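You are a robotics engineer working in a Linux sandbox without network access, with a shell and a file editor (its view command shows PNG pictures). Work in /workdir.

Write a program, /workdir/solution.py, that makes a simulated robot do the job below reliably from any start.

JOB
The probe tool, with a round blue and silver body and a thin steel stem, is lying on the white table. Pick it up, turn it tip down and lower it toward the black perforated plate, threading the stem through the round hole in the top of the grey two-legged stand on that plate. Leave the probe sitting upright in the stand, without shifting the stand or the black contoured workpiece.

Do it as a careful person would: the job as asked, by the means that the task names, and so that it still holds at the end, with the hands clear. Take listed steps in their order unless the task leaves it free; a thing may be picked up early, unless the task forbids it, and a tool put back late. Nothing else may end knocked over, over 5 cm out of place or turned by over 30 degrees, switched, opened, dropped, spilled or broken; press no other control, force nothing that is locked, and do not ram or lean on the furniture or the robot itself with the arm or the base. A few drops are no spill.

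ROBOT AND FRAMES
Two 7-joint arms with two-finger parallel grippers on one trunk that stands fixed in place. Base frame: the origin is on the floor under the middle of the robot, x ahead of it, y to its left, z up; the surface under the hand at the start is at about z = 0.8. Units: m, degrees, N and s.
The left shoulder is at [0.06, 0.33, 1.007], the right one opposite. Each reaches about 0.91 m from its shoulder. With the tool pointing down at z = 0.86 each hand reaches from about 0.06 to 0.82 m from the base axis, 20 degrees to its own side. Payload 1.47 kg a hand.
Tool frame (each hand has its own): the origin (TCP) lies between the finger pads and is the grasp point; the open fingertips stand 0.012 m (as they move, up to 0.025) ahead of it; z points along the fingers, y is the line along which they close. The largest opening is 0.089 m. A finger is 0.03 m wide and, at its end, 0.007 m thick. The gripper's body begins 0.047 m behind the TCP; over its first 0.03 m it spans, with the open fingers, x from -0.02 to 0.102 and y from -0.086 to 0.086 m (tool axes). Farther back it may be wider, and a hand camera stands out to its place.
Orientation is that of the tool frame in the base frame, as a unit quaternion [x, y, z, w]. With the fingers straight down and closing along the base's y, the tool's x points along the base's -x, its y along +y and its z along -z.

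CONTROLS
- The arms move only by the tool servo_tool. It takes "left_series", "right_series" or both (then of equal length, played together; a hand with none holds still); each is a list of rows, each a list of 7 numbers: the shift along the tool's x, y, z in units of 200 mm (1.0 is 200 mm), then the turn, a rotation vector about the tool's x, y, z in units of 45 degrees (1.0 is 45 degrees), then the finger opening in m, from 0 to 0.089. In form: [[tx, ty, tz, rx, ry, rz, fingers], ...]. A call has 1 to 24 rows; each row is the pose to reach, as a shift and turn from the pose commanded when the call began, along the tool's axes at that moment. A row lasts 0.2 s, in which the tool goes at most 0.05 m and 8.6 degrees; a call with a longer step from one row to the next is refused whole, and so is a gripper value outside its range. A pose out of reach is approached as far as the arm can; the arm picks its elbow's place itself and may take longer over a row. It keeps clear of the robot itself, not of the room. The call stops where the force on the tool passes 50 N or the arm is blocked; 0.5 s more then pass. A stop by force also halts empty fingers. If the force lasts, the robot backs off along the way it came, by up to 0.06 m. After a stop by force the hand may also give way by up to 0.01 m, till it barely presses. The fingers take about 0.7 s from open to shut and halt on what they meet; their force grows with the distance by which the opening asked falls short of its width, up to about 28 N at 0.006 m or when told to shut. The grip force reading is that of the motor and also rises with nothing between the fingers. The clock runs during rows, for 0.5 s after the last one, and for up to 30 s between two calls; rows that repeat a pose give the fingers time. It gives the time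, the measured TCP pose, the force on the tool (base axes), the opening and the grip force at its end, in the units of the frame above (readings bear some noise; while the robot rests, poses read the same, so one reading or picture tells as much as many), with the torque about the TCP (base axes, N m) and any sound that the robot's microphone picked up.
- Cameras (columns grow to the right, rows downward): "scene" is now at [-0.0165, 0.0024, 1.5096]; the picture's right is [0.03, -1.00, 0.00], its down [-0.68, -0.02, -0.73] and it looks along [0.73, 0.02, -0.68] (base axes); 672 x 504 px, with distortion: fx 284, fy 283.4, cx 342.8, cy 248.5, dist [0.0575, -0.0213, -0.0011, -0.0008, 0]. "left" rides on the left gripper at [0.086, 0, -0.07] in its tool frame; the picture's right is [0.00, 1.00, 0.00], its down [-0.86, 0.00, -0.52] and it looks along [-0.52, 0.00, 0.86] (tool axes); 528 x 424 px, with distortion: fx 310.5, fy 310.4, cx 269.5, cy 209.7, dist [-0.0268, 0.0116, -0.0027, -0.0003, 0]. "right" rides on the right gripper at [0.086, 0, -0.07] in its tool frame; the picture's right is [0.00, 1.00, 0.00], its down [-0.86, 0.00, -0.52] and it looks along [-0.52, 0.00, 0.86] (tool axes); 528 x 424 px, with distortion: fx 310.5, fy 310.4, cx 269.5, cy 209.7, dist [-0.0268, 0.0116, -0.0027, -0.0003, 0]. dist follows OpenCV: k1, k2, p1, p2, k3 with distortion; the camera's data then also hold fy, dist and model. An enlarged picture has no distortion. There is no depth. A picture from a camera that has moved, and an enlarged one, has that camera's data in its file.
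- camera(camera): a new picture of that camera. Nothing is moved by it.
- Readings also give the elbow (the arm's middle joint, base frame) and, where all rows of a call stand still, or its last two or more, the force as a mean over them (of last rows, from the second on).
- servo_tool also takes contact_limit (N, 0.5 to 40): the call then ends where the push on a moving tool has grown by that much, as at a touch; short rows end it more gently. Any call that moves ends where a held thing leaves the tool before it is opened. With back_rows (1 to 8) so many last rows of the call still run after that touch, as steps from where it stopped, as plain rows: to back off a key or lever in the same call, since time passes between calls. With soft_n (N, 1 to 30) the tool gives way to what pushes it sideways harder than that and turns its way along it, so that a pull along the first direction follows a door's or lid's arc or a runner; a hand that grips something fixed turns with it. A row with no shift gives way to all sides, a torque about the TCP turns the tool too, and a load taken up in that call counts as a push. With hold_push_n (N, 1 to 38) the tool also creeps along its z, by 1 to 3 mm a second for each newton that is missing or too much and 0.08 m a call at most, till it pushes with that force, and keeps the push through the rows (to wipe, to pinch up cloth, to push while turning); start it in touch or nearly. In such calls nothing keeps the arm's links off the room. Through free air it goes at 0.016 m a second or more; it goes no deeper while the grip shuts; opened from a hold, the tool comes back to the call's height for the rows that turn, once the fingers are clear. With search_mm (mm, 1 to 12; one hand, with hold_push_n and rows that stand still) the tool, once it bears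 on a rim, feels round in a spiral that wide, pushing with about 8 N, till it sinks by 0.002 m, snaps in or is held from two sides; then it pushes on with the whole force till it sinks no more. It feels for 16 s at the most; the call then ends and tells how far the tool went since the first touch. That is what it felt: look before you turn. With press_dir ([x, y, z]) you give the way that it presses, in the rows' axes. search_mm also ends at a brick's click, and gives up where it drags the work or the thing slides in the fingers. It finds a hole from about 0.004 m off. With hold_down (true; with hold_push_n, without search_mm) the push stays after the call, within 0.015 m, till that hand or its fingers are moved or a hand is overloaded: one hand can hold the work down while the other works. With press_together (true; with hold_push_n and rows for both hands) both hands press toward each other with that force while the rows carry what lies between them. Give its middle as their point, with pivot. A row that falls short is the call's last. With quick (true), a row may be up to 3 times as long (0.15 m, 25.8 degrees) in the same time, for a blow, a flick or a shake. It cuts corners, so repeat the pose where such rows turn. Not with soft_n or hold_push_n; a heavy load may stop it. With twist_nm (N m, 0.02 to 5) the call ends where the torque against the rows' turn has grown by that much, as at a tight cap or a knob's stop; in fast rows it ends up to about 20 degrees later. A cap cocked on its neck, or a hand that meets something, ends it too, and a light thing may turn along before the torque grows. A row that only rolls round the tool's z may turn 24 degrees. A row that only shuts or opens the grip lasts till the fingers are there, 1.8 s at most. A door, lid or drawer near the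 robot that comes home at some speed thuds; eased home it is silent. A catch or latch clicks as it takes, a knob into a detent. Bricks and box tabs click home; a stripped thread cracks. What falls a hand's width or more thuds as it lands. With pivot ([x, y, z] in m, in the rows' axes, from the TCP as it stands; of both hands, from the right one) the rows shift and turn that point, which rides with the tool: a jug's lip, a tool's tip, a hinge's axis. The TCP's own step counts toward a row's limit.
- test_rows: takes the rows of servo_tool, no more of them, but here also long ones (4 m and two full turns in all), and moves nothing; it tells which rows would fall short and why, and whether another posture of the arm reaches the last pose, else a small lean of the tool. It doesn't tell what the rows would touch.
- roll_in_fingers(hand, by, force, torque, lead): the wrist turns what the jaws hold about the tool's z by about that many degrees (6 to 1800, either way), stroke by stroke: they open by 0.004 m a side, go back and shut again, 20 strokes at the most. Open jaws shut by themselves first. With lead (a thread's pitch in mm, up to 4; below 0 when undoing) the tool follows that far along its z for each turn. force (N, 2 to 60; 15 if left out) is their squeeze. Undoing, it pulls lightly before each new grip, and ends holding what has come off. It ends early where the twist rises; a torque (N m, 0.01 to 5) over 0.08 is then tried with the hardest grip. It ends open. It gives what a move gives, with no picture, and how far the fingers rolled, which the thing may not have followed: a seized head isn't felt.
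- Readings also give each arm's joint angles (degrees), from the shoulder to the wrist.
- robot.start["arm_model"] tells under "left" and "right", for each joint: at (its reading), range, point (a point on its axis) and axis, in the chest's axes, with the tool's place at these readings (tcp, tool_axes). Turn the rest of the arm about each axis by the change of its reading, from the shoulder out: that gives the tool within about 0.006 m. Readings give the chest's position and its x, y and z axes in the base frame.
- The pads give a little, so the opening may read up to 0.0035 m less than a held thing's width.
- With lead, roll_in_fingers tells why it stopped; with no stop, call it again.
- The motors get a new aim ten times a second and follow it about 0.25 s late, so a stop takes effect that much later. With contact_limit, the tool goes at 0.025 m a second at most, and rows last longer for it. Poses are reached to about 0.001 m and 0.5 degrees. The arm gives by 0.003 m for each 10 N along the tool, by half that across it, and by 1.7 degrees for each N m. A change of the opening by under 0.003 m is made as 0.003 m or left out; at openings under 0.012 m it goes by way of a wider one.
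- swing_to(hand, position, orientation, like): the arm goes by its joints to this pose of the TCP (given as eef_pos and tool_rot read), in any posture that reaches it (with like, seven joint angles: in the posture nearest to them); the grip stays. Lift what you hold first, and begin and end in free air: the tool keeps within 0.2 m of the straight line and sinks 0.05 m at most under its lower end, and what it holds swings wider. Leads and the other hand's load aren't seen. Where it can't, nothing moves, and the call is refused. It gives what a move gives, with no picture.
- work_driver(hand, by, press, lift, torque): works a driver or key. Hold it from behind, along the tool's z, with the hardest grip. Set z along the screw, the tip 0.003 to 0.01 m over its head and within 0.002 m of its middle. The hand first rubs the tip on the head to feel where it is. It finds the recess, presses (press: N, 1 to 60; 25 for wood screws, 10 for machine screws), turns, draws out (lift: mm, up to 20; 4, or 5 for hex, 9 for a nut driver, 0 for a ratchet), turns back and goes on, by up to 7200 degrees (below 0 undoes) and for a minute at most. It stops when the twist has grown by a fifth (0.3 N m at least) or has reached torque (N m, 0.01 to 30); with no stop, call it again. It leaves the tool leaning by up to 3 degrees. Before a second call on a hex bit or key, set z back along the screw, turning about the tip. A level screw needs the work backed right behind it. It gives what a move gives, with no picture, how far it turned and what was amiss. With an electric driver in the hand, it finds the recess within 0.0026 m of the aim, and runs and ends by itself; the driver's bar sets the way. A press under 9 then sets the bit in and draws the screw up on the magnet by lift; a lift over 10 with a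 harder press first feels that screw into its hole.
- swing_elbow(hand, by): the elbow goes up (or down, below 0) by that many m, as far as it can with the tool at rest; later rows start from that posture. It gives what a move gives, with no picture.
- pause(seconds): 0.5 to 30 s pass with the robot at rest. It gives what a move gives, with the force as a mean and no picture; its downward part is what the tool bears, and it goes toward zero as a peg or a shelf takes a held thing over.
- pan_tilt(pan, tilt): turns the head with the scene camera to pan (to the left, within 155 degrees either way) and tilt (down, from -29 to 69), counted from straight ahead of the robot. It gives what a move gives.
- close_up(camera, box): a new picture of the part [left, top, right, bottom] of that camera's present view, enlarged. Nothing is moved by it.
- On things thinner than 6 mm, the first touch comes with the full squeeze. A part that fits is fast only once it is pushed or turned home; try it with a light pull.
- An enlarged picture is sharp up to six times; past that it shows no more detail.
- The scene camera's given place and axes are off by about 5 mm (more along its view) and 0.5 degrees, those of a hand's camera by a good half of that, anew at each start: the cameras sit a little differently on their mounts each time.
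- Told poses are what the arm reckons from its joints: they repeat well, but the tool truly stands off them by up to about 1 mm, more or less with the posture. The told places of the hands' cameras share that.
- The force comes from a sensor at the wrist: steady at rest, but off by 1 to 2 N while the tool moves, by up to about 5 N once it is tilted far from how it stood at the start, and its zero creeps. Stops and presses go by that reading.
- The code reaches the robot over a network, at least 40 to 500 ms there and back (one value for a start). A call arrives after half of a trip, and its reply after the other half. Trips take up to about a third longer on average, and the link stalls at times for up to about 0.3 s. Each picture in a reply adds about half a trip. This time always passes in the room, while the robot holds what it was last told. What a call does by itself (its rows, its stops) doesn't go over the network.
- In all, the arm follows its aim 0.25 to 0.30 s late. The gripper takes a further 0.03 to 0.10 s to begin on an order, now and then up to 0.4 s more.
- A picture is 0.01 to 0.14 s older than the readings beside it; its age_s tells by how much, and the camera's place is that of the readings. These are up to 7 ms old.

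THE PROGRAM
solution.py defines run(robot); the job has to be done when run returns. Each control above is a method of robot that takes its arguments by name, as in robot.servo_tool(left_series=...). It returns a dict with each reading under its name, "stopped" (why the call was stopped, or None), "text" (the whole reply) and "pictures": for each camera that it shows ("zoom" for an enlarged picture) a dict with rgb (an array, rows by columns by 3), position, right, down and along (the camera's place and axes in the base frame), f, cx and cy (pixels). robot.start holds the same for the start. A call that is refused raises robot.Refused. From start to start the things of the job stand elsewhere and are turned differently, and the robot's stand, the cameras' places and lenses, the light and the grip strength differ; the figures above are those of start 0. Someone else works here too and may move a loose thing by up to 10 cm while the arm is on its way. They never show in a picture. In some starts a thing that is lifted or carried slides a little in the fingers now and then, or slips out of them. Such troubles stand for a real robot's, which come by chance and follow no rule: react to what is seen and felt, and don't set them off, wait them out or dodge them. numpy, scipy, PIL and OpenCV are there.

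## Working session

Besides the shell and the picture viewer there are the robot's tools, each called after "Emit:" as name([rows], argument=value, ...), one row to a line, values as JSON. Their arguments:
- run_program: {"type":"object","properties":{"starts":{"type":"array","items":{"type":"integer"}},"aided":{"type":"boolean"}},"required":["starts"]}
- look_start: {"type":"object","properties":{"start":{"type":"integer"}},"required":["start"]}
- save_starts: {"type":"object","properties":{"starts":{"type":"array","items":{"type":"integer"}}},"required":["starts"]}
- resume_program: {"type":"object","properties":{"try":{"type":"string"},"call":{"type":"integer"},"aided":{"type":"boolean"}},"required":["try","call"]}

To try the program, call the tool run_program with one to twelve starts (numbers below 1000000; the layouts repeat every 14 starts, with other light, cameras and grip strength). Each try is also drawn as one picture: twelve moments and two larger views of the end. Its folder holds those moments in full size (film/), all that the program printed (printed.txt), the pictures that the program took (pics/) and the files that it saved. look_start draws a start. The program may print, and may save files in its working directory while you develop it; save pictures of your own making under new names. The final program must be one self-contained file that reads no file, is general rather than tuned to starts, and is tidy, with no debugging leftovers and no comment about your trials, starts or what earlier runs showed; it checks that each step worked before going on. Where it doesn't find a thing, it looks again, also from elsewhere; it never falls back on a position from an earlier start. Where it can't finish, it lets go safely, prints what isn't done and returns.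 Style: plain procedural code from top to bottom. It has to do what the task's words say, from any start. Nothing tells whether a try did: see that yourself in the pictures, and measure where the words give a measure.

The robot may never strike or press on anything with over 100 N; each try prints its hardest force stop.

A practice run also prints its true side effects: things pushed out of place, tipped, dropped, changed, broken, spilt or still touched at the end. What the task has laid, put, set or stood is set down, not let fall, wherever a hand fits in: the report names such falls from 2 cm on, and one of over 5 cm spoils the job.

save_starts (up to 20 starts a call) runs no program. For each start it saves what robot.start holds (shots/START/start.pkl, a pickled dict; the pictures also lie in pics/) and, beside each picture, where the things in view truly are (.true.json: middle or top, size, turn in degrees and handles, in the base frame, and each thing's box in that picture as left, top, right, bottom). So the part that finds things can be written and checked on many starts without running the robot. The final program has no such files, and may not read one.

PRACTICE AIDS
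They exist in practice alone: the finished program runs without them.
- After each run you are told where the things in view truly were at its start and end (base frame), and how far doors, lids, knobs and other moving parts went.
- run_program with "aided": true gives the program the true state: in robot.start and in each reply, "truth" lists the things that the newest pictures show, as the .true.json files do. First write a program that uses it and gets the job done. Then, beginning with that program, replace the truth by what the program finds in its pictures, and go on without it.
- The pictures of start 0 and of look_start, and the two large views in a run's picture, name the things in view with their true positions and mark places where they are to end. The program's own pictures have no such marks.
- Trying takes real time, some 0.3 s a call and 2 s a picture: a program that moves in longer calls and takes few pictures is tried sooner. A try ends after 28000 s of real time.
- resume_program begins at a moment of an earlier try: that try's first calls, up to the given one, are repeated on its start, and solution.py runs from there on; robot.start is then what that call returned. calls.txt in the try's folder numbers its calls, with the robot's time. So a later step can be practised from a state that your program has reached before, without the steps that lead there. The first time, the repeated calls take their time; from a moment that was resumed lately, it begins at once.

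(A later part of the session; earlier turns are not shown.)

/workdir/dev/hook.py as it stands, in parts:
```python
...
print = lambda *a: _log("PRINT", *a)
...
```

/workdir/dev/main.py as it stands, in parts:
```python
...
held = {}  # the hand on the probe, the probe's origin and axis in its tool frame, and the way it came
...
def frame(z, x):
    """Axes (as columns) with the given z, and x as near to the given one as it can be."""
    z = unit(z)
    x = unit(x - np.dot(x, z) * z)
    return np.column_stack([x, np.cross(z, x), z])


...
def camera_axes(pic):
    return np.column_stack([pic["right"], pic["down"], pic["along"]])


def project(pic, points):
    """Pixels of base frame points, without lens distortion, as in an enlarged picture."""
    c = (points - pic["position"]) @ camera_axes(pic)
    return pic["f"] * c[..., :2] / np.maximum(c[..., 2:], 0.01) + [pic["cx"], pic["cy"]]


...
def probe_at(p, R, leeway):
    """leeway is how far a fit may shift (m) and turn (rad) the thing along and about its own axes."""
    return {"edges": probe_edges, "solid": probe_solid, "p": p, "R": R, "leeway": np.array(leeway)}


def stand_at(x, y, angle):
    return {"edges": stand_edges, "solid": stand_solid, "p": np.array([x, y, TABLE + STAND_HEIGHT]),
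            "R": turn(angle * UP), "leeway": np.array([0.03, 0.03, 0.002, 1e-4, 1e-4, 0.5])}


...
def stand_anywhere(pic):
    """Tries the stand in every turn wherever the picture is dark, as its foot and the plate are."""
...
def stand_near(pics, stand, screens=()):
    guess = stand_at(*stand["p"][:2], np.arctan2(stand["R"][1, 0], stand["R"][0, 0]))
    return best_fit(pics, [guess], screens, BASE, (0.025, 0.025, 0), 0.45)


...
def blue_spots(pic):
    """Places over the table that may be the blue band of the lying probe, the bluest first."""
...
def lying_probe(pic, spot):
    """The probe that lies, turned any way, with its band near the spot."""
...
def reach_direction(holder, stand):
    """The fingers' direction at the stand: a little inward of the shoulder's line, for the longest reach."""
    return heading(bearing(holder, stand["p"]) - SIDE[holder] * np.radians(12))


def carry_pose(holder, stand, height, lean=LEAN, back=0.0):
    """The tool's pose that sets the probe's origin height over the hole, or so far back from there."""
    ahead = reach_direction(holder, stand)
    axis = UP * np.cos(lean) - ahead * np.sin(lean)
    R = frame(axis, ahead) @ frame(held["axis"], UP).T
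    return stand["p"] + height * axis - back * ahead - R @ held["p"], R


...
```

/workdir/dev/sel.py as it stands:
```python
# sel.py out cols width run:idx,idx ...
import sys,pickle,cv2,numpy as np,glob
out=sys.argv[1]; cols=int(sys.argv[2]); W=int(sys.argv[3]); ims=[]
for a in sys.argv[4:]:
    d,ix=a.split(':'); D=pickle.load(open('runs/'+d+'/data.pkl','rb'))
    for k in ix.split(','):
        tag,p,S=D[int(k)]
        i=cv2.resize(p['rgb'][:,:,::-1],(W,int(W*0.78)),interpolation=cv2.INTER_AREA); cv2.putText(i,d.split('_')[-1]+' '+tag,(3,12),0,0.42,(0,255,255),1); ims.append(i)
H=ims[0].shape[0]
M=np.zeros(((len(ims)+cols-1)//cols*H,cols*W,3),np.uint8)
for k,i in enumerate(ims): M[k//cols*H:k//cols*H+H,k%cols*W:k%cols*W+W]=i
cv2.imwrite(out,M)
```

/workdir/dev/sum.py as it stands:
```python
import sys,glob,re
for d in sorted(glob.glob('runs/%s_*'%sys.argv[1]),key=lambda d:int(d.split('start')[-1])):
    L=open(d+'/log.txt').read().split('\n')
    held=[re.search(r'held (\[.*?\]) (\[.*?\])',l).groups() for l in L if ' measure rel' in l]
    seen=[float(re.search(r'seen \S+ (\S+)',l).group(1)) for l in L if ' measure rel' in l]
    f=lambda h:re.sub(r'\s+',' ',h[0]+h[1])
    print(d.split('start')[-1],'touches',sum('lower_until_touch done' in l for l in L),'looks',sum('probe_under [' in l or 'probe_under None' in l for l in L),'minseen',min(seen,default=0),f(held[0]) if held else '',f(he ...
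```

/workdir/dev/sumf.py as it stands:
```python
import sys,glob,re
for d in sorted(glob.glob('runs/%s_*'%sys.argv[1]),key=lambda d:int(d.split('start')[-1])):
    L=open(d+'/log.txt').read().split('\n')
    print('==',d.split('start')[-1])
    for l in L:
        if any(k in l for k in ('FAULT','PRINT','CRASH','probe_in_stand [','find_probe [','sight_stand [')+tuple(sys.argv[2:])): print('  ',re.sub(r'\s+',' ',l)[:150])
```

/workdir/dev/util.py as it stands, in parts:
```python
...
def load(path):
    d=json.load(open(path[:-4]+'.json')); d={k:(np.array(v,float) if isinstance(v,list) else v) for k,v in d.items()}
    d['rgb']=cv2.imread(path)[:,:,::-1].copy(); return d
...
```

```bash
cd /workdir; export OMP_NUM_THREADS=1 OPENBLAS_NUM_THREADS=1; cat > dev/shift.py <<'E'
# stand yaw/xy in each watcher picture of a run (camera held fixed)
import sys,pickle,glob,re,numpy as np
sys.path.insert(0,'dev'); import main as m
np.set_printoptions(precision=2,suppress=True,linewidth=200)
for d in sorted(glob.glob('runs/%s_*'%sys.argv[1]),key=lambda d:int(d.split('start')[-1])):
    if len(sys.argv)>2 and d.split('start')[-1] not in sys.argv[2:]: continue
    D=pickle.load(open(d+'/data.pkl','rb'))
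    st=m.stand_anywhere(D[0][1])
    R=[(t,p,S) for t,p,S in D if t.endswith('right') and ('sight' in t or 'measure' in t or 'look_into' in t)]
    st=m.stand_near([R[0][1]],st); v=st['views'][0]
    out=[]
    for t,p,S in R:
        p=dict(p,**{k:v[k] for k in ('position','right','down','along')})
        s=m.stand_near([p],st)
        c=s['views'][0]
        pix=m.project(c,s['p']); pix0=m.project(p,st['p'])
        yaw=np.degrees(np.arctan2(*(m.camera_axes(p)@m.camera_axes(c).T@s['R'][:,0])[1::-1]))
        out.append((yaw,(pix-pix0)[0]*0.35/p['f']*1000))
    out=np.array(out)
    print(d.split('start')[-1],'yaw',out[:,0]-out[0,0],'side mm',out[:,1])
E
python3 dev/shift.py 017
```

```text
52 yaw [ 0.    0.04  0.16  0.1   0.01 -0.  ] side mm [-0.01 -0.33 -0.49 -0.29 -0.16 -0.2 ]
53 yaw [ 0.    0.09  0.12  0.04 -0.01  0.11] side mm [-0.    0.1   0.11  0.34  0.4   0.29]
54 yaw [0.   0.03 0.08 0.03 0.06 0.11] side mm [-0.01 -0.49 -0.4  -0.23 -0.12 -0.15]
55 yaw [ 0.   -0.08 -0.   -0.01  0.01 -0.    0.27  0.19] side mm [-0.03 -0.76 -0.43 -0.15 -0.17 -0.21 -0.45 -0.58]
56 yaw [0.   0.09 0.09 0.05 0.04 0.06] side mm [ 0.01 -0.33 -0.29 -0.15 -0.05 -0.08]
57 yaw [ 0.    0.02 -0.06 -0.07  0.12  0.12] side mm [-0.02 -0.4  -0.2  -0.02 -0.2  -0.3 ]
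58 yaw [ 0.    0.01 -0.06  0.02  0.09  0.11] side mm [-0.01 -0.47 -0.38 -0.25 -0.17 -0.22]
59 yaw [ 0.    0.14  0.09  0.02 -0.04 -0.07] side mm [-0.   -0.49 -0.24 -0.13 -0.02 -0.07]
60 yaw [ 0.    0.04  0.02 -0.03  0.07  0.08] side mm [ 0.   -0.23 -0.11 -0.04 -0.02 -0.01]
61 yaw [ 0.    0.05  0.07 -0.12 -0.11 -0.12] side mm [ 0.02  0.05 -0.02  0.19  0.04  0.02]
62 yaw [ 0.    0.03 -0.    0.07  0.2   0.28] side mm [ 0.   -0.22  0.02  0.23  0.3   0.3 ]
63 yaw [ 0.    0.23  0.1   0.07 -0.07 -0.  ] side mm [ 0.    0.18 -0.3  -0.15 -0.07  0.02]
```

Emit:
run_program(starts=[1001,2718,31415,4242,57721,66743,777001,81234,904561,123457,250003,599999])

```text
start 1001: the program ran to its end; ended at 110 s after 65 calls; force stops 0; side effects: none; picture: runs/018_start1001/film.png
truly, at the start (base frame, m): probe tool middle [0.392, -0.05, 0.832], turned -90.0 degrees; probe stand middle [0.892, 0.083, 0.898], turned -62.0 degrees; black contour workpiece middle [0.87, 0.27, 0.836], turned -89.0 degrees; probe power button middle [0.466, -0.05, 0.865], slid to -0.0 (shut 0.0, open 0.002); probe roller middle [0.305, -0.05, 0.832], turned to -0.0 degrees (shut 0.0, open 360.0)
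truly, at the end (base frame, m): probe tool middle [0.892, 0.083, 0.931], turned -118.0 degrees; probe stand middle [0.892, 0.083, 0.898], turned -61.0 degrees; black contour workpiece middle [0.87, 0.27, 0.836], turned -89.0 degrees
truly, parts that move: probe power button slides from 0 (shut) to 2 (open) mm: -0 at the start, -0 to -0 on the way, -0 at the end; probe roller turns from 0 (shut) to 360 (open) degrees: -0 at the start, -0 to 0.1 on the way, 0 at the end

start 2718: the program ran to its end; ended at 114 s after 73 calls; force stops 0; side effects: none; picture: runs/018_start2718/film.png
truly, at the start (base frame, m): probe tool middle [0.391, -0.05, 0.832], turned -90.0 degrees; probe stand middle [0.804, 0.081, 0.898], turned 36.0 degrees; black contour workpiece middle [0.87, 0.27, 0.836], turned -89.0 degrees; probe power button middle [0.466, -0.05, 0.865], slid to -0.0 (shut 0.0, open 0.002); probe roller middle [0.305, -0.05, 0.832], turned to -0.0 degrees (shut 0.0, open 360.0)
truly, at the end (base frame, m): probe tool middle [0.804, 0.081, 0.931], turned -120.0 degrees; probe stand middle [0.804, 0.081, 0.898], turned 36.0 degrees; black contour workpiece middle [0.87, 0.27, 0.836], turned -89.0 degrees
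truly, parts that move: probe power button slides from 0 (shut) to 2 (open) mm: -0 at the start, -0 to -0 on the way, -0 at the end; probe roller turns from 0 (shut) to 360 (open) degrees: -0 at the start, -0 to 0.4 on the way, 0.1 at the end

start 31415: the program ran to its end; ended at 97 s after 58 calls; force stops 0; side effects: none; picture: runs/018_start31415/film.png
truly, at the start (base frame, m): probe tool middle [0.392, -0.05, 0.832], turned -90.0 degrees; probe stand middle [0.904, 0.091, 0.898], turned -167.0 degrees; black contour workpiece middle [0.87, 0.27, 0.836], turned -89.0 degrees; probe power button middle [0.466, -0.05, 0.865], slid to -0.0 (shut 0.0, open 0.002); probe roller middle [0.305, -0.05, 0.832], turned to -0.0 degrees (shut 0.0, open 360.0)
truly, at the end (base frame, m): probe tool middle [0.904, 0.091, 0.931], turned -117.0 degrees; probe stand middle [0.904, 0.091, 0.898], turned -167.0 degrees; black contour workpiece middle [0.87, 0.27, 0.836], turned -89.0 degrees
truly, parts that move: probe power button slides from 0 (shut) to 2 (open) mm: -0 at the start, -0 to -0 on the way, -0 at the end; probe roller turns from 0 (shut) to 360 (open) degrees: -0 at the start, -0.2 to 0.2 on the way, 0.2 at the end

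start 4242: the program ran to its end; ended at 98 s after 58 calls; force stops 0; side effects: none; picture: runs/018_start4242/film.png
truly, at the start (base frame, m): probe tool middle [0.391, -0.1, 0.832], turned -90.0 degrees; probe stand middle [0.813, 0.042, 0.898], turned -148.0 degrees; black contour workpiece middle [0.87, 0.22, 0.836], turned -89.0 degrees; probe power button middle [0.466, -0.1, 0.865], slid to -0.0 (shut 0.0, open 0.002); probe roller middle [0.305, -0.1, 0.832], turned to -0.0 degrees (shut 0.0, open 360.0)
truly, at the end (base frame, m): probe tool middle [0.812, 0.042, 0.931], turned -122.0 degrees; probe stand middle [0.813, 0.042, 0.898], turned -147.0 degrees; black contour workpiece middle [0.87, 0.22, 0.836], turned -89.0 degrees
truly, parts that move: probe power button slides from 0 (shut) to 2 (open) mm: -0 at the start, -0 to -0 on the way, -0 at the end; probe roller turns from 0 (shut) to 360 (open) degrees: -0 at the start, -0.1 to -0 on the way, -0 at the end

start 57721: the program ran to its end; ended at 97 s after 58 calls; force stops 0; side effects: none; picture: runs/018_start57721/film.png
truly, at the start (base frame, m): probe tool middle [0.392, -0.05, 0.832], turned -90.0 degrees; probe stand middle [0.904, 0.091, 0.898], turned -167.0 degrees; black contour workpiece middle [0.87, 0.27, 0.836], turned -89.0 degrees; probe power button middle [0.466, -0.05, 0.865], slid to -0.0 (shut 0.0, open 0.002); probe roller middle [0.305, -0.05, 0.832], turned to -0.0 degrees (shut 0.0, open 360.0)
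truly, at the end (base frame, m): probe tool middle [0.904, 0.091, 0.931], turned -117.0 degrees; probe stand middle [0.904, 0.091, 0.898], turned -167.0 degrees; black contour workpiece middle [0.87, 0.27, 0.836], turned -89.0 degrees
truly, parts that move: probe power button slides from 0 (shut) to 2 (open) mm: -0 at the start, -0 to -0 on the way, -0 at the end; probe roller turns from 0 (shut) to 360 (open) degrees: -0 at the start, -0.4 to 0.1 on the way, -0.3 at the end

start 66743: the program ran to its end; ended at 135 s after 70 calls; force stops 0; side effects: none; picture: runs/018_start66743/film.png
truly, at the start (base frame, m): probe tool middle [0.391, -0.05, 0.832], turned -90.0 degrees; probe stand middle [0.847, 0.084, 0.898], turned 12.0 degrees; black contour workpiece middle [0.87, 0.27, 0.836], turned -89.0 degrees; probe power button middle [0.466, -0.05, 0.865], slid to -0.0 (shut 0.0, open 0.002); probe roller middle [0.305, -0.05, 0.832], turned to -0.0 degrees (shut 0.0, open 360.0)
truly, at the end (base frame, m): probe tool middle [0.847, 0.085, 0.931], turned -120.0 degrees; probe stand middle [0.847, 0.084, 0.898], turned 12.0 degrees; black contour workpiece middle [0.87, 0.27, 0.836], turned -89.0 degrees
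truly, parts that move: probe power button slides from 0 (shut) to 2 (open) mm: -0 at the start, -0 to -0 on the way, -0 at the end; probe roller turns from 0 (shut) to 360 (open) degrees: -0 at the start, -0.6 to -0 on the way, -0.6 at the end

start 777001: the program ran to its end; ended at 108 s after 58 calls; force stops 0; side effects: none; picture: runs/018_start777001/film.png
truly, at the start (base frame, m): probe tool middle [0.392, 0.0, 0.832], turned -90.0 degrees; probe stand middle [0.878, 0.148, 0.898], turned 24.0 degrees; black contour workpiece middle [0.87, 0.32, 0.836], turned -89.0 degrees; probe power button middle [0.466, 0.0, 0.865], slid to -0.0 (shut 0.0, open 0.002); probe roller middle [0.305, 0.0, 0.832], turned to -0.0 degrees (shut 0.0, open 360.0)
truly, at the end (base frame, m): probe tool middle [0.877, 0.148, 0.931], turned -114.0 degrees; probe stand middle [0.878, 0.148, 0.898], turned 24.0 degrees; black contour workpiece middle [0.87, 0.32, 0.836], turned -89.0 degrees
truly, parts that move: probe power button slides from 0 (shut) to 2 (open) mm: -0 at the start, -0 to -0 on the way, -0 at the end; probe roller turns from 0 (shut) to 360 (open) degrees: -0 at the start, -0.4 to -0 on the way, -0.2 at the end

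start 81234: the program ran to its end; ended at 96 s after 58 calls; force stops 0; side effects: none; picture: runs/018_start81234/film.png
truly, at the start (base frame, m): probe tool middle [0.391, -0.05, 0.832], turned -90.0 degrees; probe stand middle [0.908, 0.09, 0.898], turned -151.0 degrees; black contour workpiece middle [0.87, 0.27, 0.836], turned -89.0 degrees; probe power button middle [0.466, -0.05, 0.865], slid to -0.0 (shut 0.0, open 0.002)
truly, at the end (base frame, m): probe tool middle [0.907, 0.091, 0.931], turned -118.0 degrees; probe stand middle [0.908, 0.09, 0.898], turned -151.0 degrees; black contour workpiece middle [0.87, 0.27, 0.836], turned -89.0 degrees
truly, parts that move: probe power button slides from 0 (shut) to 2 (open) mm: -0 at the start, -0 to -0 on the way, -0 at the end; probe roller turns from 0 (shut) to 360 (open) degrees: -0 at the start, -0 to 0.5 on the way, 0.4 at the end

start 904561: the program ran to its end; ended at 111 s after 58 calls; force stops 0; side effects: none; picture: runs/018_start904561/film.png
truly, at the start (base frame, m): probe tool middle [0.391, -0.05, 0.832], turned -90.0 degrees; probe stand middle [0.892, 0.083, 0.898], turned -62.0 degrees; black contour workpiece middle [0.87, 0.27, 0.836], turned -89.0 degrees; probe power button middle [0.466, -0.05, 0.865], slid to -0.0 (shut 0.0, open 0.002); probe roller middle [0.305, -0.05, 0.832], turned to -0.0 degrees (shut 0.0, open 360.0)
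truly, at the end (base frame, m): probe tool middle [0.892, 0.083, 0.931], turned -118.0 degrees; probe stand middle [0.892, 0.083, 0.898], turned -62.0 degrees; black contour workpiece middle [0.87, 0.27, 0.836], turned -89.0 degrees
truly, parts that move: probe power button slides from 0 (shut) to 2 (open) mm: -0 at the start, -0 to -0 on the way, -0 at the end; probe roller turns from 0 (shut) to 360 (open) degrees: -0 at the start, -0 to 0.9 on the way, 0.9 at the end

start 123457: the program ran to its end; ended at 91 s after 58 calls; force stops 0; side effects: none; picture: runs/018_start123457/film.png
truly, at the start (base frame, m): probe tool middle [0.391, -0.05, 0.832], turned -90.0 degrees; probe stand middle [0.847, 0.084, 0.898], turned 12.0 degrees; black contour workpiece middle [0.87, 0.27, 0.836], turned -89.0 degrees; probe power button middle [0.466, -0.05, 0.865], slid to -0.0 (shut 0.0, open 0.002); probe roller middle [0.305, -0.05, 0.832], turned to -0.0 degrees (shut 0.0, open 360.0)
truly, at the end (base frame, m): probe tool middle [0.846, 0.084, 0.931], turned -120.0 degrees; probe stand middle [0.847, 0.084, 0.898], turned 12.0 degrees; black contour workpiece middle [0.87, 0.27, 0.836], turned -89.0 degrees
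truly, parts that move: probe power button slides from 0 (shut) to 2 (open) mm: -0 at the start, -0 to -0 on the way, -0 at the end; probe roller turns from 0 (shut) to 360 (open) degrees: -0 at the start, -0.1 to -0 on the way, -0.1 at the end

start 250003: the program ran to its end; ended at 91 s after 58 calls; force stops 0; side effects: none; picture: runs/018_start250003/film.png
truly, at the start (base frame, m): probe tool middle [0.391, -0.05, 0.832], turned -90.0 degrees; probe stand middle [0.847, 0.084, 0.898], turned 12.0 degrees; black contour workpiece middle [0.87, 0.27, 0.836], turned -89.0 degrees; probe power button middle [0.466, -0.05, 0.865], slid to -0.0 (shut 0.0, open 0.002); probe roller middle [0.305, -0.05, 0.832], turned to -0.0 degrees (shut 0.0, open 360.0)
truly, at the end (base frame, m): probe tool middle [0.847, 0.084, 0.931], turned -119.0 degrees; probe stand middle [0.847, 0.084, 0.898], turned 12.0 degrees; black contour workpiece middle [0.87, 0.27, 0.836], turned -89.0 degrees
truly, parts that move: probe power button slides from 0 (shut) to 2 (open) mm: -0 at the start, -0 to -0 on the way, -0 at the end; probe roller turns from 0 (shut) to 360 (open) degrees: -0 at the start, -0 to 0.3 on the way, 0.3 at the end

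start 599999: the program ran to its end; ended at 95 s after 58 calls; force stops 0; side effects: none; picture: runs/018_start599999/film.png
truly, at the start (base frame, m): probe tool middle [0.392, 0.0, 0.832], turned -90.0 degrees; probe stand middle [0.878, 0.148, 0.898], turned 24.0 degrees; black contour workpiece middle [0.87, 0.32, 0.836], turned -89.0 degrees; probe power button middle [0.466, 0.0, 0.865], slid to -0.0 (shut 0.0, open 0.002); probe roller middle [0.305, 0.0, 0.832], turned to -0.0 degrees (shut 0.0, open 360.0)
truly, at the end (base frame, m): probe tool middle [0.877, 0.147, 0.931], turned -115.0 degrees; probe stand middle [0.878, 0.148, 0.898], turned 24.0 degrees; black contour workpiece middle [0.87, 0.32, 0.836], turned -89.0 degrees
truly, parts that move: probe power button slides from 0 (shut) to 2 (open) mm: -0 at the start, -0 to -0 on the way, -0 at the end; probe roller turns from 0 (shut) to 360 (open) degrees: -0 at the start, -0 to 0.3 on the way, 0.2 at the end
```

```bash
cd /workdir; export OMP_NUM_THREADS=1 OPENBLAS_NUM_THREADS=1; python3 dev/sum.py 018; python3 dev/sumf.py 018 | grep "PRINT\|==" | paste - - | cut -c1-100; for s in 1001 2718 66743; do echo == $s; grep "servo\|measure rel" runs/018_start$s/log.txt | cut -c1-150 | tail -n +8; done; python3 dev/shift.py 018 1001 2718 66743 4242
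```

```text
1001 touches 2 looks 2 minseen 0.81 [-1. -1. 0.1][-0.2 0. ] [-2.8 -0.8 0.8][ 0.3 -0.2] []
2718 touches 3 looks 2 minseen 0.77 [-9.8 -0.1 3.3][ 0.2 -16.2] [-11.9 -0.7 2.5][ 0.3 -16.4] []
4242 touches 1 looks 2 minseen 0.75 [ 0.2 -5. -0.2][-0.6 -0.4] [-1.1 -5.9 0.4][-0.4 -0.3] []
31415 touches 1 looks 2 minseen 0.8 [ 0.3 -0.1 0.3][-0.4 0.2] [ 1.1 -0.2 1. ][0. 0.] []
57721 touches 1 looks 2 minseen 0.82 [ 1.8 1.4 -2.7][0.3 0.1] [-0.4 0.5 -2.6][-0.1 -0. ] []
66743 touches 1 looks 4 minseen 0.81 [-12.4 1.1 5.1][ 0.2 -7.8] [-20.7 0.6 4.7][ 0.1 -9.6] ["pick_up RAISED Trouble('the probe is not where it was seen')", "attempt RAISED Trouble('the probe is not where it was seen')"]
81234 touches 1 looks 2 minseen 0.79 [ 1.8 -4. 2.8][-0. -5.] [-3.4 -4.1 3.4][ 0. -5.7] []
123457 touches 1 looks 2 minseen 0.78 [ 0.7 -2. -1.7][-0. -0.2] [-0.3 -2.8 -2.1][-0.1 0.1] []
250003 touches 1 looks 2 minseen 0.78 [ 5. -7.1 1.9][0.1 0.2] [ 4.7 -6.6 1.4][-0.1 0. ] []
599999 touches 1 looks 2 minseen 0.8 [ 1.8 -2.8 1.8][0.1 0.2] [ 1.2 -1.7 1.7][ 0.5 -0.1] []
777001 touches 1 looks 2 minseen 0.76 [ 4.1 -3.4 0.5][-0.3 0. ] [ 2.9 -3.5 -0.3][0. 0.2] []
904561 touches 1 looks 2 minseen 0.8 [-2.8 6.8 3.5][ 0.2 -6.3] [-2.6 5.4 4.3][ 0.5 -6.2] []
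== 1001	    102.8 PRINT Done: the probe sits upright in the stand.
== 2718	    105.9 PRINT Done: the probe sits upright in the stand.
== 4242	    91.2 PRINT Done: the probe sits upright in the stand.
== 31415	    89.9 PRINT Done: the probe sits upright in the stand.
== 57721	    89.2 PRINT Done: the probe sits upright in the stand.
== 66743	    23.6 PRINT Trouble: the probe is not where it was seen
    126.7 PRINT Done: the probe sits upright in the stand.	== 81234
    87.9 PRINT Done: the probe sits upright in the stand.	== 123457
    84.4 PRINT Done: the probe sits upright in the stand.	== 250003
    84.4 PRINT Done: the probe sits upright in the stand.	== 599999
    87.5 PRINT Done: the probe sits upright in the stand.	== 777001
    100.4 PRINT Done: the probe sits upright in the stand.	== 904561
    101.4 PRINT Done: the probe sits upright in the stand.	
== 1001
  63.7   servo left [ 891.7   81.9 1057.6] F [ 1.3 -1.1 -3. ] M [ 7. 12.  3.] w 0.0633 
  65.2   servo left [ 891.    81.9 1051.1] F [ 1.3 -0.8 -3.3] M [ 6.  8. -2.] w 0.0633 
  66.9   servo left [ 891.6   82.  1045.6] F [ 1.6 -1.1 -3.2] M [7. 8. 1.] w 0.0633 
  68.4   servo left [ 890.9   82.3 1040.3] F [ 0.9 -0.7 -1.4] M [4. 9. 0.] w 0.0633 
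  70.1   servo left [ 890.4   82.8 1039.8] F [ 1.6 -0.8 -3.1] M [ 3.  4. -1.] w 0.0633 stopped in row 4 (left hand): the force on the tool changed by 
  71.6 measure rel [-0.9 -0.6 59.2] ax [-0.9  0.5] held [-0.3 -1.   0.8] [-0.4 -0.1] seen 0.89 0.88
  75.8 measure rel [-0.8 -1.  61.4] ax [-0.4 -0.4] held [-2.6 -0.2  0.7] [ 0.1 -0. ] seen 0.87 0.87
  79.3   servo left [ 891.7   83.8 1038.4] F [ 0.8 -0.5 -2.7] M [6. 6. 3.] w 0.0633 
  80.8   servo left [ 891.8   83.2 1033.4] F [ 1.4 -1.5 -0.3] M [ 5. 12.  3.] w 0.0633 
  82.2   servo left [ 891.    84.8 1025.4] F [ 1.1 -0.8 -3.7] M [3. 5. 1.] w 0.0633 
  83.9   servo left [ 891.6   83.3 1021.3] F [ 1.1 -1.1 -3.3] M [6. 8. 4.] w 0.0633 
  85.6   servo left [ 891.7   83.7 1015.7] F [ 1.1 -1.3 -1.2] M [4. 7. 8.] w 0.0633 
  87.2   servo left [ 891.7   83.4 1009.5] F [ 1.8 -1.2 -0.5] M [ 0. 14.  2.] w 0.0633 stopped in row 5 (left hand): the force on the tool changed by 
  89.7 measure rel [ 0.3  0.2 26.5] ax [-0.2 -0.2] held [-2.8 -0.8  0.8] [ 0.3 -0.2] seen 0.94 0.86
== 2718
  60.3   servo left [ 800.    82.3 1065.6] F [ 0.1  1.1 -2.7] M [  8.  16. -15.] w 0.0632 
  61.7   servo left [ 800.9   82.9 1059.5] F [ 0.5  1.  -2.8] M [  7.  16. -19.] w 0.0632 
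  63.1   servo left [ 799.6   83.1 1053.3] F [ 0.1  0.9 -2.8] M [  9.  14. -13.] w 0.0632 
  64.5   servo left [ 800.5   83.1 1047.9] F [ 0.1  1.2 -2.6] M [ 11.  19. -14.] w 0.0632 stopped in row 4 (left hand): the force on the tool changed 
  66.2 measure rel [ 0.  -0.5 56.3] ax [ 0.1 -0.3] held [-11.   -0.1   2.8] [ -0.  -16.1] seen 0.91 0.77
  69.7 measure rel [-0.5 -0.6 61.6] ax [ 0.1 -0.3] held [-11.3  -0.7   3.4] [  0.  -16.1] seen 0.89 0.80
  72.8   servo left [ 799.9   83.2 1047.6] F [ 1.  -1.5 -2.9] M [-12.   6. -17.] w 0.0632 
  75.0   servo left [ 801.2   84.5 1041.2] F [ 1.3 -1.1 -2.6] M [ -5.   7. -13.] w 0.0632 
  76.4   servo left [ 800.1   84.6 1034.5] F [ 0.8  0.6 -4.1] M [  3.   7. -15.] w 0.0632 
  77.8   servo left [ 800.7   82.3 1031.6] F [ 0.3  0.8 -2.7] M [  9.  17. -13.] w 0.0632 
  79.9   servo left [ 800.3   83.2 1028. ] F [-0.5  1.7 -2.9] M [ 14.  17. -14.] w 0.0632 stopped in row 5 (left hand): the force on the tool changed 
  81.6 measure rel [-0.3 -0.3 36.5] ax [-0.5 -0.1] held [-11.   -0.3   2.4] [  0.2 -16.5] seen 0.94 0.85
  85.2 measure rel [ 0.1 -1.1 42.8] ax [-0.7  0.2] held [-11.5  -0.5   2.6] [  0.1 -16.6] seen 0.90 0.86
  88.3   servo left [ 800.7   83.1 1028.1] F [-0.2  1.2 -2.8] M [  9.  15. -14.] w 0.0632 
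  89.7   servo left [ 800.5   83.3 1023.1] F [ 0.1  0.8 -2.7] M [  8.  16. -12.] w 0.0632 
  91.1   servo left [ 800.6   83.4 1018.6] F [0.6 1.1 1. ] M [ 16.  13. -14.] w 0.0632 
  92.5   servo left [ 800.6   83.3 1018.5] F [0.6 0.8 0.2] M [  9.   8. -14.] w 0.0632 stopped in row 4 (left hand): the force on the tool changed by 
  93.9 measure rel [-0.2 -0.2 26.6] ax [-0.2 -0.3] held [-11.9  -0.7   2.5] [  0.3 -16.4] seen 0.96 0.87
== 66743
  98.0   servo left [ 844.5   85.8 1066.3] F [ 0.4 -0.2 -3.9] M [ 2.  4. -1.] w 0.0632 
  99.9   servo left [ 843.9   86.3 1060.6] F [ 0.3 -0.4 -4. ] M [2. 2. 2.] w 0.0632 
 101.7   servo left [ 844.3   84.9 1053.9] F [ 0.  -0.1 -3.9] M [ 2.  6. -1.] w 0.0632 
 103.4   servo left [ 844.    86.1 1049. ] F [-0.1 -0.1 -3.6] M [ 2.  9. -3.] w 0.0632 
 105.2   servo left [ 843.6   85.4 1042. ] F [ 0.6 -0.2 -4. ] M [ 2.  4. -1.] w 0.0632 
 107.2   servo left [ 844.2   85.5 1036.8] F [ 0.6 -0.2 -3.8] M [ 2.  4. -1.] w 0.0632 
 108.8   servo left [ 844.3   86.2 1030.1] F [ 0.2 -0.4 -3.8] M [ 2.  6. -3.] w 0.0632 
 110.5   servo left [ 843.9   86.  1027.5] F [ 0.4 -0.1 -1.6] M [-1.  3. -1.] w 0.0632 stopped in row 4 (left hand): the force on the tool changed by 
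 112.7 measure rel [-0.1  0.5 26.4] ax [-0.1 -0.1] held [-20.7   0.6   4.7] [ 0.1 -9.6] seen 0.88 0.82
1001 yaw [ 0.    0.19  0.2   0.03 -0.04 -0.03  0.01  0.08] side mm [ 0.01 -0.43 -0.54 -0.34 -0.28 -0.41 -0.41 -0.48]
2718 yaw [ 0.    0.01  0.05  0.03  0.05  0.03 -0.02  0.01  0.04  0.04] side mm [ 0.01  0.02 -0.16 -0.01  0.06  0.06  0.08  0.06  0.1   0.15]
4242 yaw [0.   0.   0.09 0.   0.02 0.12] side mm [ 0.01 -0.43 -0.43 -0.29 -0.25 -0.34]
66743 yaw [ 0.    0.04 -0.04 -0.   -0.03 -0.11] side mm [ 0.01 -0.09 -0.14 -0.04  0.06  0.06]
```

```bash
cd /workdir; head -42 runs/018_start66743/log.txt | cut -c1-170; python3 dev/sel.py /tmp/m.png 4 400 018_start66743:2,3,4,6,7,8,9,13,15,17,19,21
```

```text
   3.7 park done
   7.5 park done
   8.9   pic 00_find_stand_scene
   8.9 find_stand [852.9  90.1 979.3] seen 0.86 ax [ -0.   0. 100.]
   8.9 probe_in_stand None
  13.9   pic 01_find_probe_scene
  13.9   pic 02_find_probe_scene
  13.9 find_probe [471.4 -49.7 829.5] seen 0.76 ax [100.    0.7   1. ]
  20.5   pic 03_probe_under_left
  20.5 probe_under [465.9 -47.6 836.3] seen 0.77 ax [100.   -0.   -0.5]
  23.6   pic 04_probe_under_left
  23.6 probe_under None
  23.6 pick_up RAISED Trouble('the probe is not where it was seen')
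  23.6 attempt RAISED Trouble('the probe is not where it was seen')
  23.6 PRINT Trouble: the probe is not where it was seen
  29.4 park done
  30.4 park done
  31.9   pic 05_find_stand_scene
  31.9 find_stand [853.2  90.2 979.2] seen 0.86 ax [ -0.   0. 100.]
  31.9 probe_in_stand None
  36.9   pic 06_find_probe_scene
  36.9   pic 07_find_probe_scene
  36.9 find_probe [471.5 -49.8 829.4] seen 0.77 ax [100.    0.8   1.3]
  43.5   pic 08_probe_under_left
  43.5 probe_under [465.9 -47.5 836.2] seen 0.71 ax [100.    0.   -0.3]
  46.1   pic 09_probe_under_left
  46.1 probe_under [464.  -47.8 835.8] seen 0.48 ax [100.   -0.   -0.2]
  48.1   servo left [463.9 -48.2 835.3] F [0.2 0.1 0.3] M [-2.  2.  0.] w 0.0888 
  55.9 pick_up done
  61.4   pic 10_find_stand_scene
  61.4 find_stand [853.2  90.3 979.1] seen 0.86 ax [ -0.   0. 100.]
  67.9   pic 11_sight_stand_right
  67.9   pic 12_sight_stand_scene
  67.9 sight_stand [847.   83.4 979.5] seen 0.92 ax [  0.  -0. 100.] elbows [1291.1 1138.1]
  71.9   pic 13_measure_right
  71.9   pic 14_measure_scene
  71.9 measure rel [-108.8   58.7  174.3] ax [-15.6   8.6] held [-12.4   1.1   5.1] [ 0.2 -7.8] seen 0.89 0.87
  77.5   servo left [ 825.7   98.3 1182.4] F [ 0.5 -0.2 -3.6] M [ 5.  8. -2.] w 0.0632 
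  82.6   pic 15_measure_right
  82.6   pic 16_measure_scene
  82.6 measure rel [-16.1  11.  190.2] ax [-9.4  5. ] held [-12.3   0.5   5.2] [ 0.2 -7.8] seen 0.86 0.82
  87.5   servo left [ 829.9   94.5 1131.8] F [ 0.5 -0.1 -3.7] M [ 5.  8. -3.] w 0.0632 
```

View /tmp/m.png

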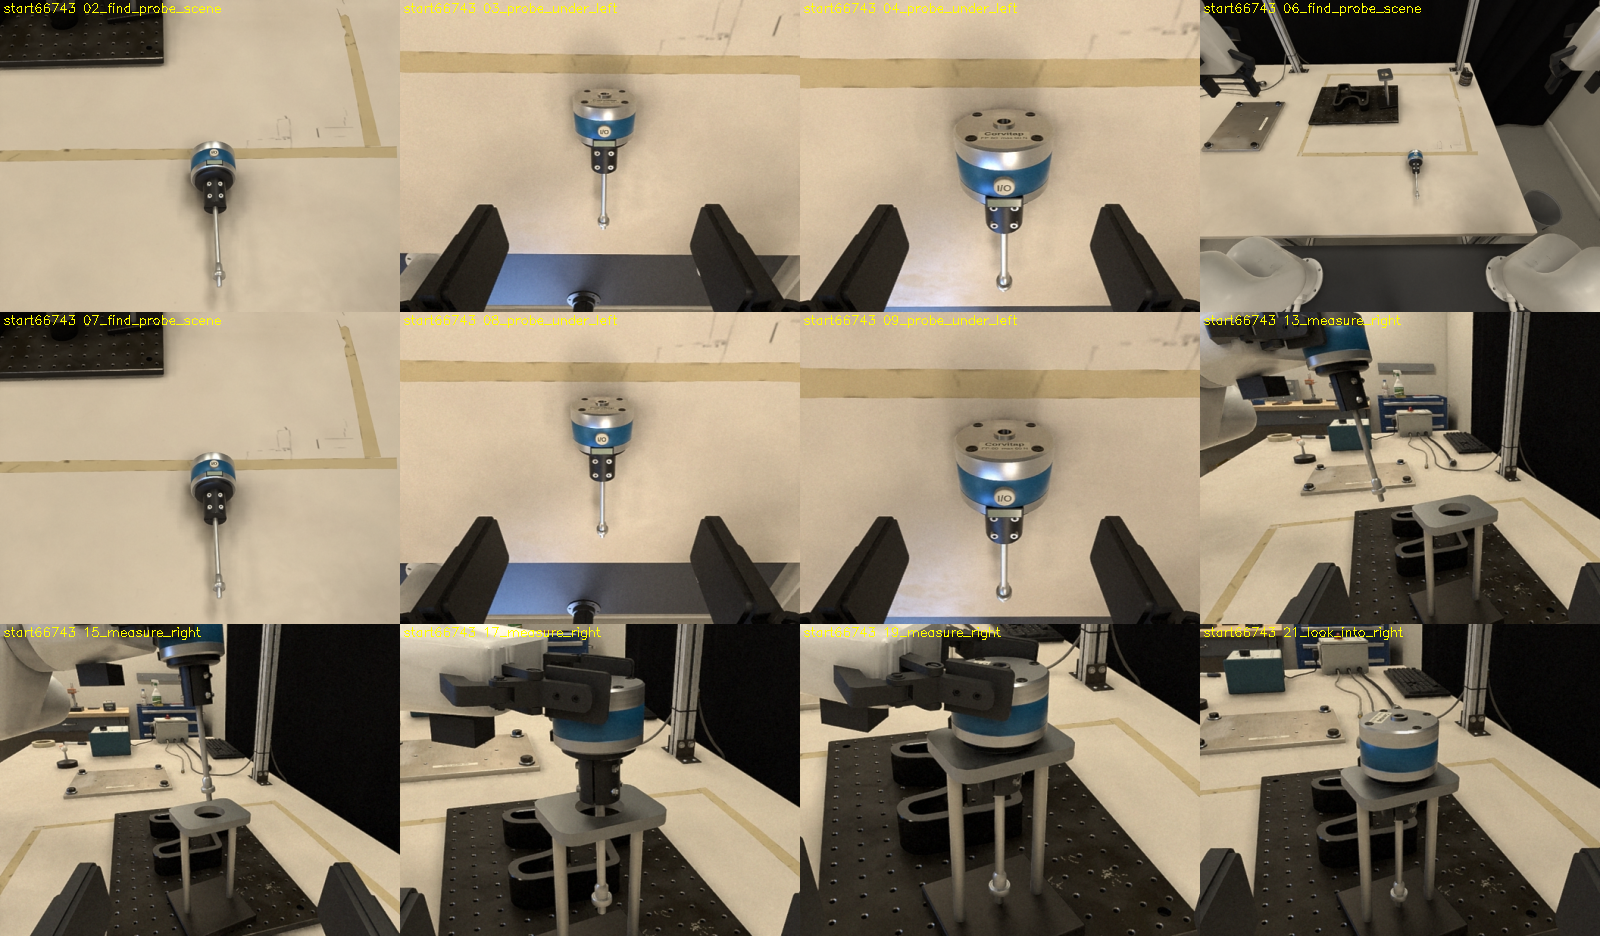

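```bash
cd /workdir; export OMP_NUM_THREADS=1 OPENBLAS_NUM_THREADS=1; cat dev/draw.py; cat > /tmp/t.py <<'E'
import sys,pickle,numpy as np,cv2
sys.path.insert(0,'dev'); import main as m
np.set_printoptions(precision=1,suppress=True,linewidth=200)
D=pickle.load(open('runs/018_start66743/data.pkl','rb'))
of=m.fit
def f(pics,things,screens=()):
    o=of(pics,things,screens); print('   start',things[0]['p']*1000,things[0]['R'][:,2]*100,'->',o[0]['p']*1000,o[0]['R'][:,2]*100,round(o[0]['seen'],2),o[0]['hits'], 'cam',(o[0]['views'][0]['position']-pics[0]['position'])*1000); return o
m.fit=f
for k in (3,4,8,9):
    t,p,S=D[k]; print(t,p['rgb'].shape,p['f'])
    for s in m.blue_spots(p):
        print(' spot',s*1000); m.lying_probe(p,s)
    for z in (0.828,0.832,0.836):
        f([p],[m.probe_at(np.array([0.466,-0.0477,z]),m.frame([1,0,0],m.UP),[0.004, 0.03, 0.03, 0.3, 0.02, 1e-4])])
E
python3 /tmp/t.py
```

```text
import sys; sys.path.insert(0,'dev')
import cv2,numpy as np
def draw(V,pic,things,screens=(),k=2,W=None):
    im=cv2.resize((255*(pic['rgb'][:,:,::-1]/255.)**0.7).astype(np.uint8),None,fx=k,fy=k,interpolation=cv2.INTER_CUBIC)
    g=V.slopes(pic,1.0)
    for i,t in enumerate(things):
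        P,T=V.visible_edges(pic,t,things[:i]+things[i+1:]+list(screens),0.002)
        if not len(P): continue
        px,n,way,clear=V.match(pic,g,P,T,2.0)
        for q,w,c in zip(px,way,clear):
            col=(0,255,0) if c>0.25 and abs(w)<1 else (0,0,255)
            cv2.circle(im,(int(((q[0]+.5)*k-.5)*16),int(((q[1]+.5)*k-.5)*16)),16,col,-1,cv2.LINE_AA,4)
    return im
def boxes(V,im,pic,hand,k=2):
    import itertools
    for lo,hi in V.HAND_BOXES:
        for sg in (1,-1):
            C=np.array(list(itertools.product(*zip(lo,hi))))*[1,sg,1]
            q=(V.project(pic,C@hand['R'].T+hand['p'])+.5)*k-.5
            for i in range(8):
                for j in range(i):
                    if bin(i^j).count('1')==1: cv2.line(im,tuple(q[i].astype(int)),tuple(q[j].astype(int)),(255,255,0),1,cv2.LINE_AA)
    return im
def grid(ims,cols):
    H=max(i.shape[0] for i in ims);W=max(i.shape[1] for i in ims)
    M=np.zeros(((len(ims)+cols-1)//cols*H,cols*W,3),np.uint8)
    for k,i in enumerate(ims): M[k//cols*H:k//cols*H+i.shape[0],k%cols*W:k%cols*W+i.shape[1]]=i
    return M
03_probe_under_left (425, 528, 3) 304.5
 spot [462.1 -46.9 854.4]
   start [462.9 -48.2 832. ] [100.   0.   0.] -> [465.9 -47.6 836.3] [100.   -0.   -0.5] 0.77 249.0 cam [-0.  -0.  -1.1]
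   start [462.8 -43.3 832. ] [99.8  7.   0. ] -> [463.2 -45.1 832.7] [99.8  5.2 -2.2] 0.35 113.0 cam [-0.   0.  -0.2]
   start [462.8 -50.4 832. ] [99.8 -7.   0. ] -> [463.5 -48.  833. ] [100.   -2.4  -1.6] 0.38 123.0 cam [-0.  -0.  -0.2]
   start [466.  -47.7 828. ] [100.   0.   0.] -> [468.7 -47.5 834. ] [100.    0.3   1. ] 0.42 135.0 cam [-0.  -0.  -1.5]
   start [466.  -47.7 832. ] [100.   0.   0.] -> [466.2 -47.6 836.5] [100.   0.   0.] 0.78 252.0 cam [-0.  -0.  -1.1]
   start [466.  -47.7 836. ] [100.   0.   0.] -> [466.2 -47.6 837.6] [100.   -0.   -0.2] 0.8 257.0 cam [-0.  -0.  -0.4]
04_probe_under_left (425, 528, 3) 304.5
 spot [458.9 -46.  854.4]
   start [460.1 -47.1 832. ] [100.   0.   0.] -> [463.3 -47.6 835.5] [100.    0.2   0.2] 0.45 134.0 cam [-0.   0.  -0.9]
   start [460.1 -51.2 832. ] [99.8 -7.   0. ] -> [461.5 -48.9 833.3] [99.9 -3.3 -0.9] 0.34 103.0 cam [-0.  -0.  -0.3]
   start [458.6 -43.  832. ] [99.8  7.   0. ] -> [462.4 -46.4 834.9] [100.    2.4  -0.4] 0.33 100.0 cam [-0.   0.  -0.7]
 spot [278.7  30.6 854.4]
   start [230.8  64.9 832. ] [ 3.5 99.9  0. ] -> [228.3  65.5 832.3] [  1.2 100.    0.4] 0.24 57.0 cam [ 0.  -0.  -0.1]
   start [237.5  66.5 832. ] [10.5 99.5  0. ] -> [229.9  65.1 832.7] [  2.4 100.    0.9] 0.24 57.0 cam [ 0.   0.  -0.2]
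   start [241.   61.8 832. ] [-3.5 99.9  0. ] -> [245.5  57.5 832.4] [  0.7 100.    0.2] 0.27 64.0 cam [-0.   0.  -0.1]
   start [466.  -47.7 828. ] [100.   0.   0.] -> [471.6 -47.7 835.1] [100.    0.4   1.3] 0.34 103.0 cam [-0.   0.  -1.8]
   start [466.  -47.7 832. ] [100.   0.   0.] -> [468.9 -47.7 836.4] [100.    0.1   0.5] 0.41 124.0 cam [-0.   0.  -1.1]
   start [466.  -47.7 836. ] [100.   0.   0.] -> [466.6 -47.8 838.3] [100.   -0.1   0.2] 0.68 204.0 cam [-0.   0.  -0.6]
08_probe_under_left (425, 528, 3) 304.5
 spot [462.4 -46.9 854.4]
   start [463.1 -48.1 832. ] [100.   0.   0.] -> [465.9 -47.5 836.2] [100.    0.   -0.3] 0.71 231.0 cam [-0. -0. -1.]
   start [463.  -44.6 832. ] [99.8  7.   0. ] -> [464.  -47.2 833.4] [99.9  2.6 -1.9] 0.37 120.0 cam [-0.   0.  -0.3]
   start [463.  -50.2 832. ] [99.8 -7.   0. ] -> [465.  -47.8 834.6] [100.   -2.3   0.1] 0.39 128.0 cam [-0.  -0.  -0.7]
   start [466.  -47.7 828. ] [100.   0.   0.] -> [465.4 -47.5 832.7] [100.    0.2   2.6] 0.53 171.0 cam [ 0.  -0.  -1.2]
   start [466.  -47.7 832. ] [100.   0.   0.] -> [466.  -47.5 836.2] [100.    0.    0.2] 0.71 233.0 cam [-0. -0. -1.]
   start [466.  -47.7 836. ] [100.   0.   0.] -> [466.1 -47.5 837.3] [100.    0.   -0.2] 0.72 235.0 cam [-0.  -0.  -0.3]
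09_probe_under_left (425, 528, 3) 304.5
 spot [459.  -46.  854.4]
   start [460.2 -47.1 832. ] [100.   0.   0.] -> [464.  -47.8 835.8] [100.   -0.   -0.2] 0.48 145.0 cam [-0.   0.  -0.9]
   start [460.2 -51.2 832. ] [99.8 -7.   0. ] -> [461.3 -49.1 833. ] [99.9 -3.7 -0.8] 0.27 81.0 cam [-0.  -0.  -0.3]
   start [458.7 -44.5 832. ] [99.8  7.   0. ] -> [461.3 -46.8 833.2] [99.9  3.4 -0.4] 0.27 82.0 cam [-0.   0.  -0.3]
 spot [276.5  31.2 854.4]
   start [247.9  59.9 832. ] [ 3.5 99.9  0. ] -> [244.4  57.3 832.2] [  1.3 100.    0.7] 0.25 61.0 cam [ 0.   0.  -0.1]
   start [239.9  62.4 832. ] [-3.5 99.9  0. ] -> [244.   57.4 832.1] [  1.1 100.    0.6] 0.25 62.0 cam [-0.  0. -0.]
   start [236.5  65.7 832. ] [10.5 99.5  0. ] -> [230.7  63.5 833.2] [  1.5 100.    0.7] 0.24 57.0 cam [ 0.   0.  -0.3]
   start [466.  -47.7 828. ] [100.   0.   0.] -> [471.1 -47.9 834.5] [100.    0.4   1.1] 0.35 105.0 cam [-0.   0.  -1.6]
   start [466.  -47.7 832. ] [100.   0.   0.] -> [468.9 -47.7 836.4] [100.    0.4   1.2] 0.4 120.0 cam [-0.   0.  -1.1]
   start [466.  -47.7 836. ] [100.   0.   0.] -> [466.4 -47.9 838.3] [100.   -0.2   0.1] 0.7 211.0 cam [-0.   0.  -0.6]
```

```bash
cd /workdir; cat dev/kin.py; grep -h "stand middle" -o runs/*/printed.txt | head -1; python3 - <<'E'
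import json,glob
S=set()
for f in glob.glob('/workdir/shots/*/pics/*scene*.true.json'):
    T=json.load(open(f)); T=T if isinstance(T,list) else T.get('things',T)
    for t in T:
        if t['name']=='probe stand': S.add(tuple(t['centre'][:2]))
print(sorted(S))
E
```

```text
import numpy as np, pickle
from scipy.spatial.transform import Rotation as Rot
from scipy.optimize import least_squares
def fk(m, q, chest=np.array([0,0,1.007])):
    R=np.eye(3); t=np.zeros(3); pts=[]
    for a,p,qi,q0 in zip(m['axis'],m['point'],q,m['at']):
        a=np.array(a)/np.linalg.norm(a); p=np.array(p)
        pts.append(R@p+t+chest)
        Ri=Rot.from_rotvec(a*np.radians(qi-q0)).as_matrix()
        t=t+R@(p-Ri@p); R=R@Ri
    return R@np.array(m['tcp'])+t+chest, R@np.array(m['tool_axes']).T, np.array(pts)
def ik(m,p,R,q0,w=1e-5):
    lo,hi=np.array(m['range']).T
    def f(q):
        a,B,_=fk(m,q)
        return np.r_[a-p,0.2*Rot.from_matrix(B@R.T).as_rotvec(),w*(q-q0)]
    s=least_squares(f,np.clip(q0,lo+4,hi-4),bounds=(lo+3,hi-3))
    return s.x,np.linalg.norm(s.fun[:6])
if __name__=='__main__':
    np.set_printoptions(precision=4,suppress=True,linewidth=150)
    s=pickle.load(open('shots/0/start.pkl','rb'))
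    for h in ('left','right'):
        m=s['arm_model'][h]
        print(h,*fk(m,np.zeros(7)),sep='\n')
    m=s['arm_model']['left']
    rng=np.random.default_rng(0)
    for z in (1.007,1.17):
      for yaw in (10,0,-10,-16,-25,-35,-45):
        zt=np.array([np.cos(np.radians(yaw)),np.sin(np.radians(yaw)),0]); x=np.array([0,0,1.]); R=np.c_[x,np.cross(zt,x),zt]
        best=None
        for k in range(6):
            q,e=ik(m,np.array([0.912,0.083,z]),R,np.array([20,-80,0,30,0,20,0])+rng.normal(size=7)*[10,10,60,10,60,30,60],1e-6)
            if best is None or (round(e,4),-q[3])<best[0]: best=((round(e,4),-q[3]),q)
        print(z,yaw,best[0],best[1].round(0))
[(0.804, 0.081), (0.805, 0.072), (0.813, 0.042), (0.816, 0.138), (0.846, 0.074), (0.847, 0.084), (0.852, 0.086), (0.878, 0.148), (0.882, 0.09), (0.883, 0.134), (0.892, 0.083), (0.904, 0.091), (0.908, 0.09), (0.912, 0.083)]
```

```bash
cd /workdir; export OMP_NUM_THREADS=1 OPENBLAS_NUM_THREADS=1; cat > /tmp/r.py <<'E'
import sys,pickle,numpy as np
sys.path.insert(0,'dev'); import main as m, kin
np.set_printoptions(precision=1,suppress=True,linewidth=200)
s=pickle.load(open('shots/0/start.pkl','rb')); M=s['arm_model']['left']
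D=pickle.load(open('runs/017_start54/data.pkl','rb'))
q0=np.array([S['left_joint angles'] for t,p,S in D if 'measure' in t][2]); print(q0)
st=m.stand_at(0.915,0.083,0)
for slide,tilt in ((0,0),(-0.012,5),(-0.012,10),(-0.02,10),(-0.02,15),(-0.02,20)):
    m.held.update(p=np.array([slide,0,0.003]),axis=np.array([np.cos(np.radians(tilt)),0,-np.sin(np.radians(tilt))]))
    out=[]
    for h,lean in ((m.ABOVE,6),(m.ABOVE,6+tilt),(m.THREADED,0),(m.SEATED,0)):
        p,R=m.carry_pose('left',st,h,np.radians(lean))
        best=None
        for qq in (q0,q0*[1,1,1,0.5,1,1,1]):
            q,e=kin.ik(M,p,R,qq,1e-6)
            if best is None or e<best[1]: best=(q,e)
        # spare reach
        lo=-0.06;hi=0.12
        for _ in range(8):
            mid=(lo+hi)/2
            q,e=kin.ik(M,p+mid*m.reach_direction('left',st),R,best[0],1e-6)
            if e<5e-4: lo=mid
            else: hi=mid
        out.append(lo*1000)
    print(slide,tilt,np.array(out))
E
python3 /tmp/r.py
```

```text
[ -5.9  68.   48.1  46.  -47.7 -15.    3.1]
0 0 [24.4 24.4 18.  18.8]
-0.012 5 [23.7 40.5 16.6 18.8]
-0.012 10 [22.3 57.4 15.9 18. ]
-0.02 10 [20.2 56.7 13.8 16.6]
-0.02 15 [15.9 73.6 10.3 14.5]
-0.02 20 [ 9.6 89.8  4.7 10.3]
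```

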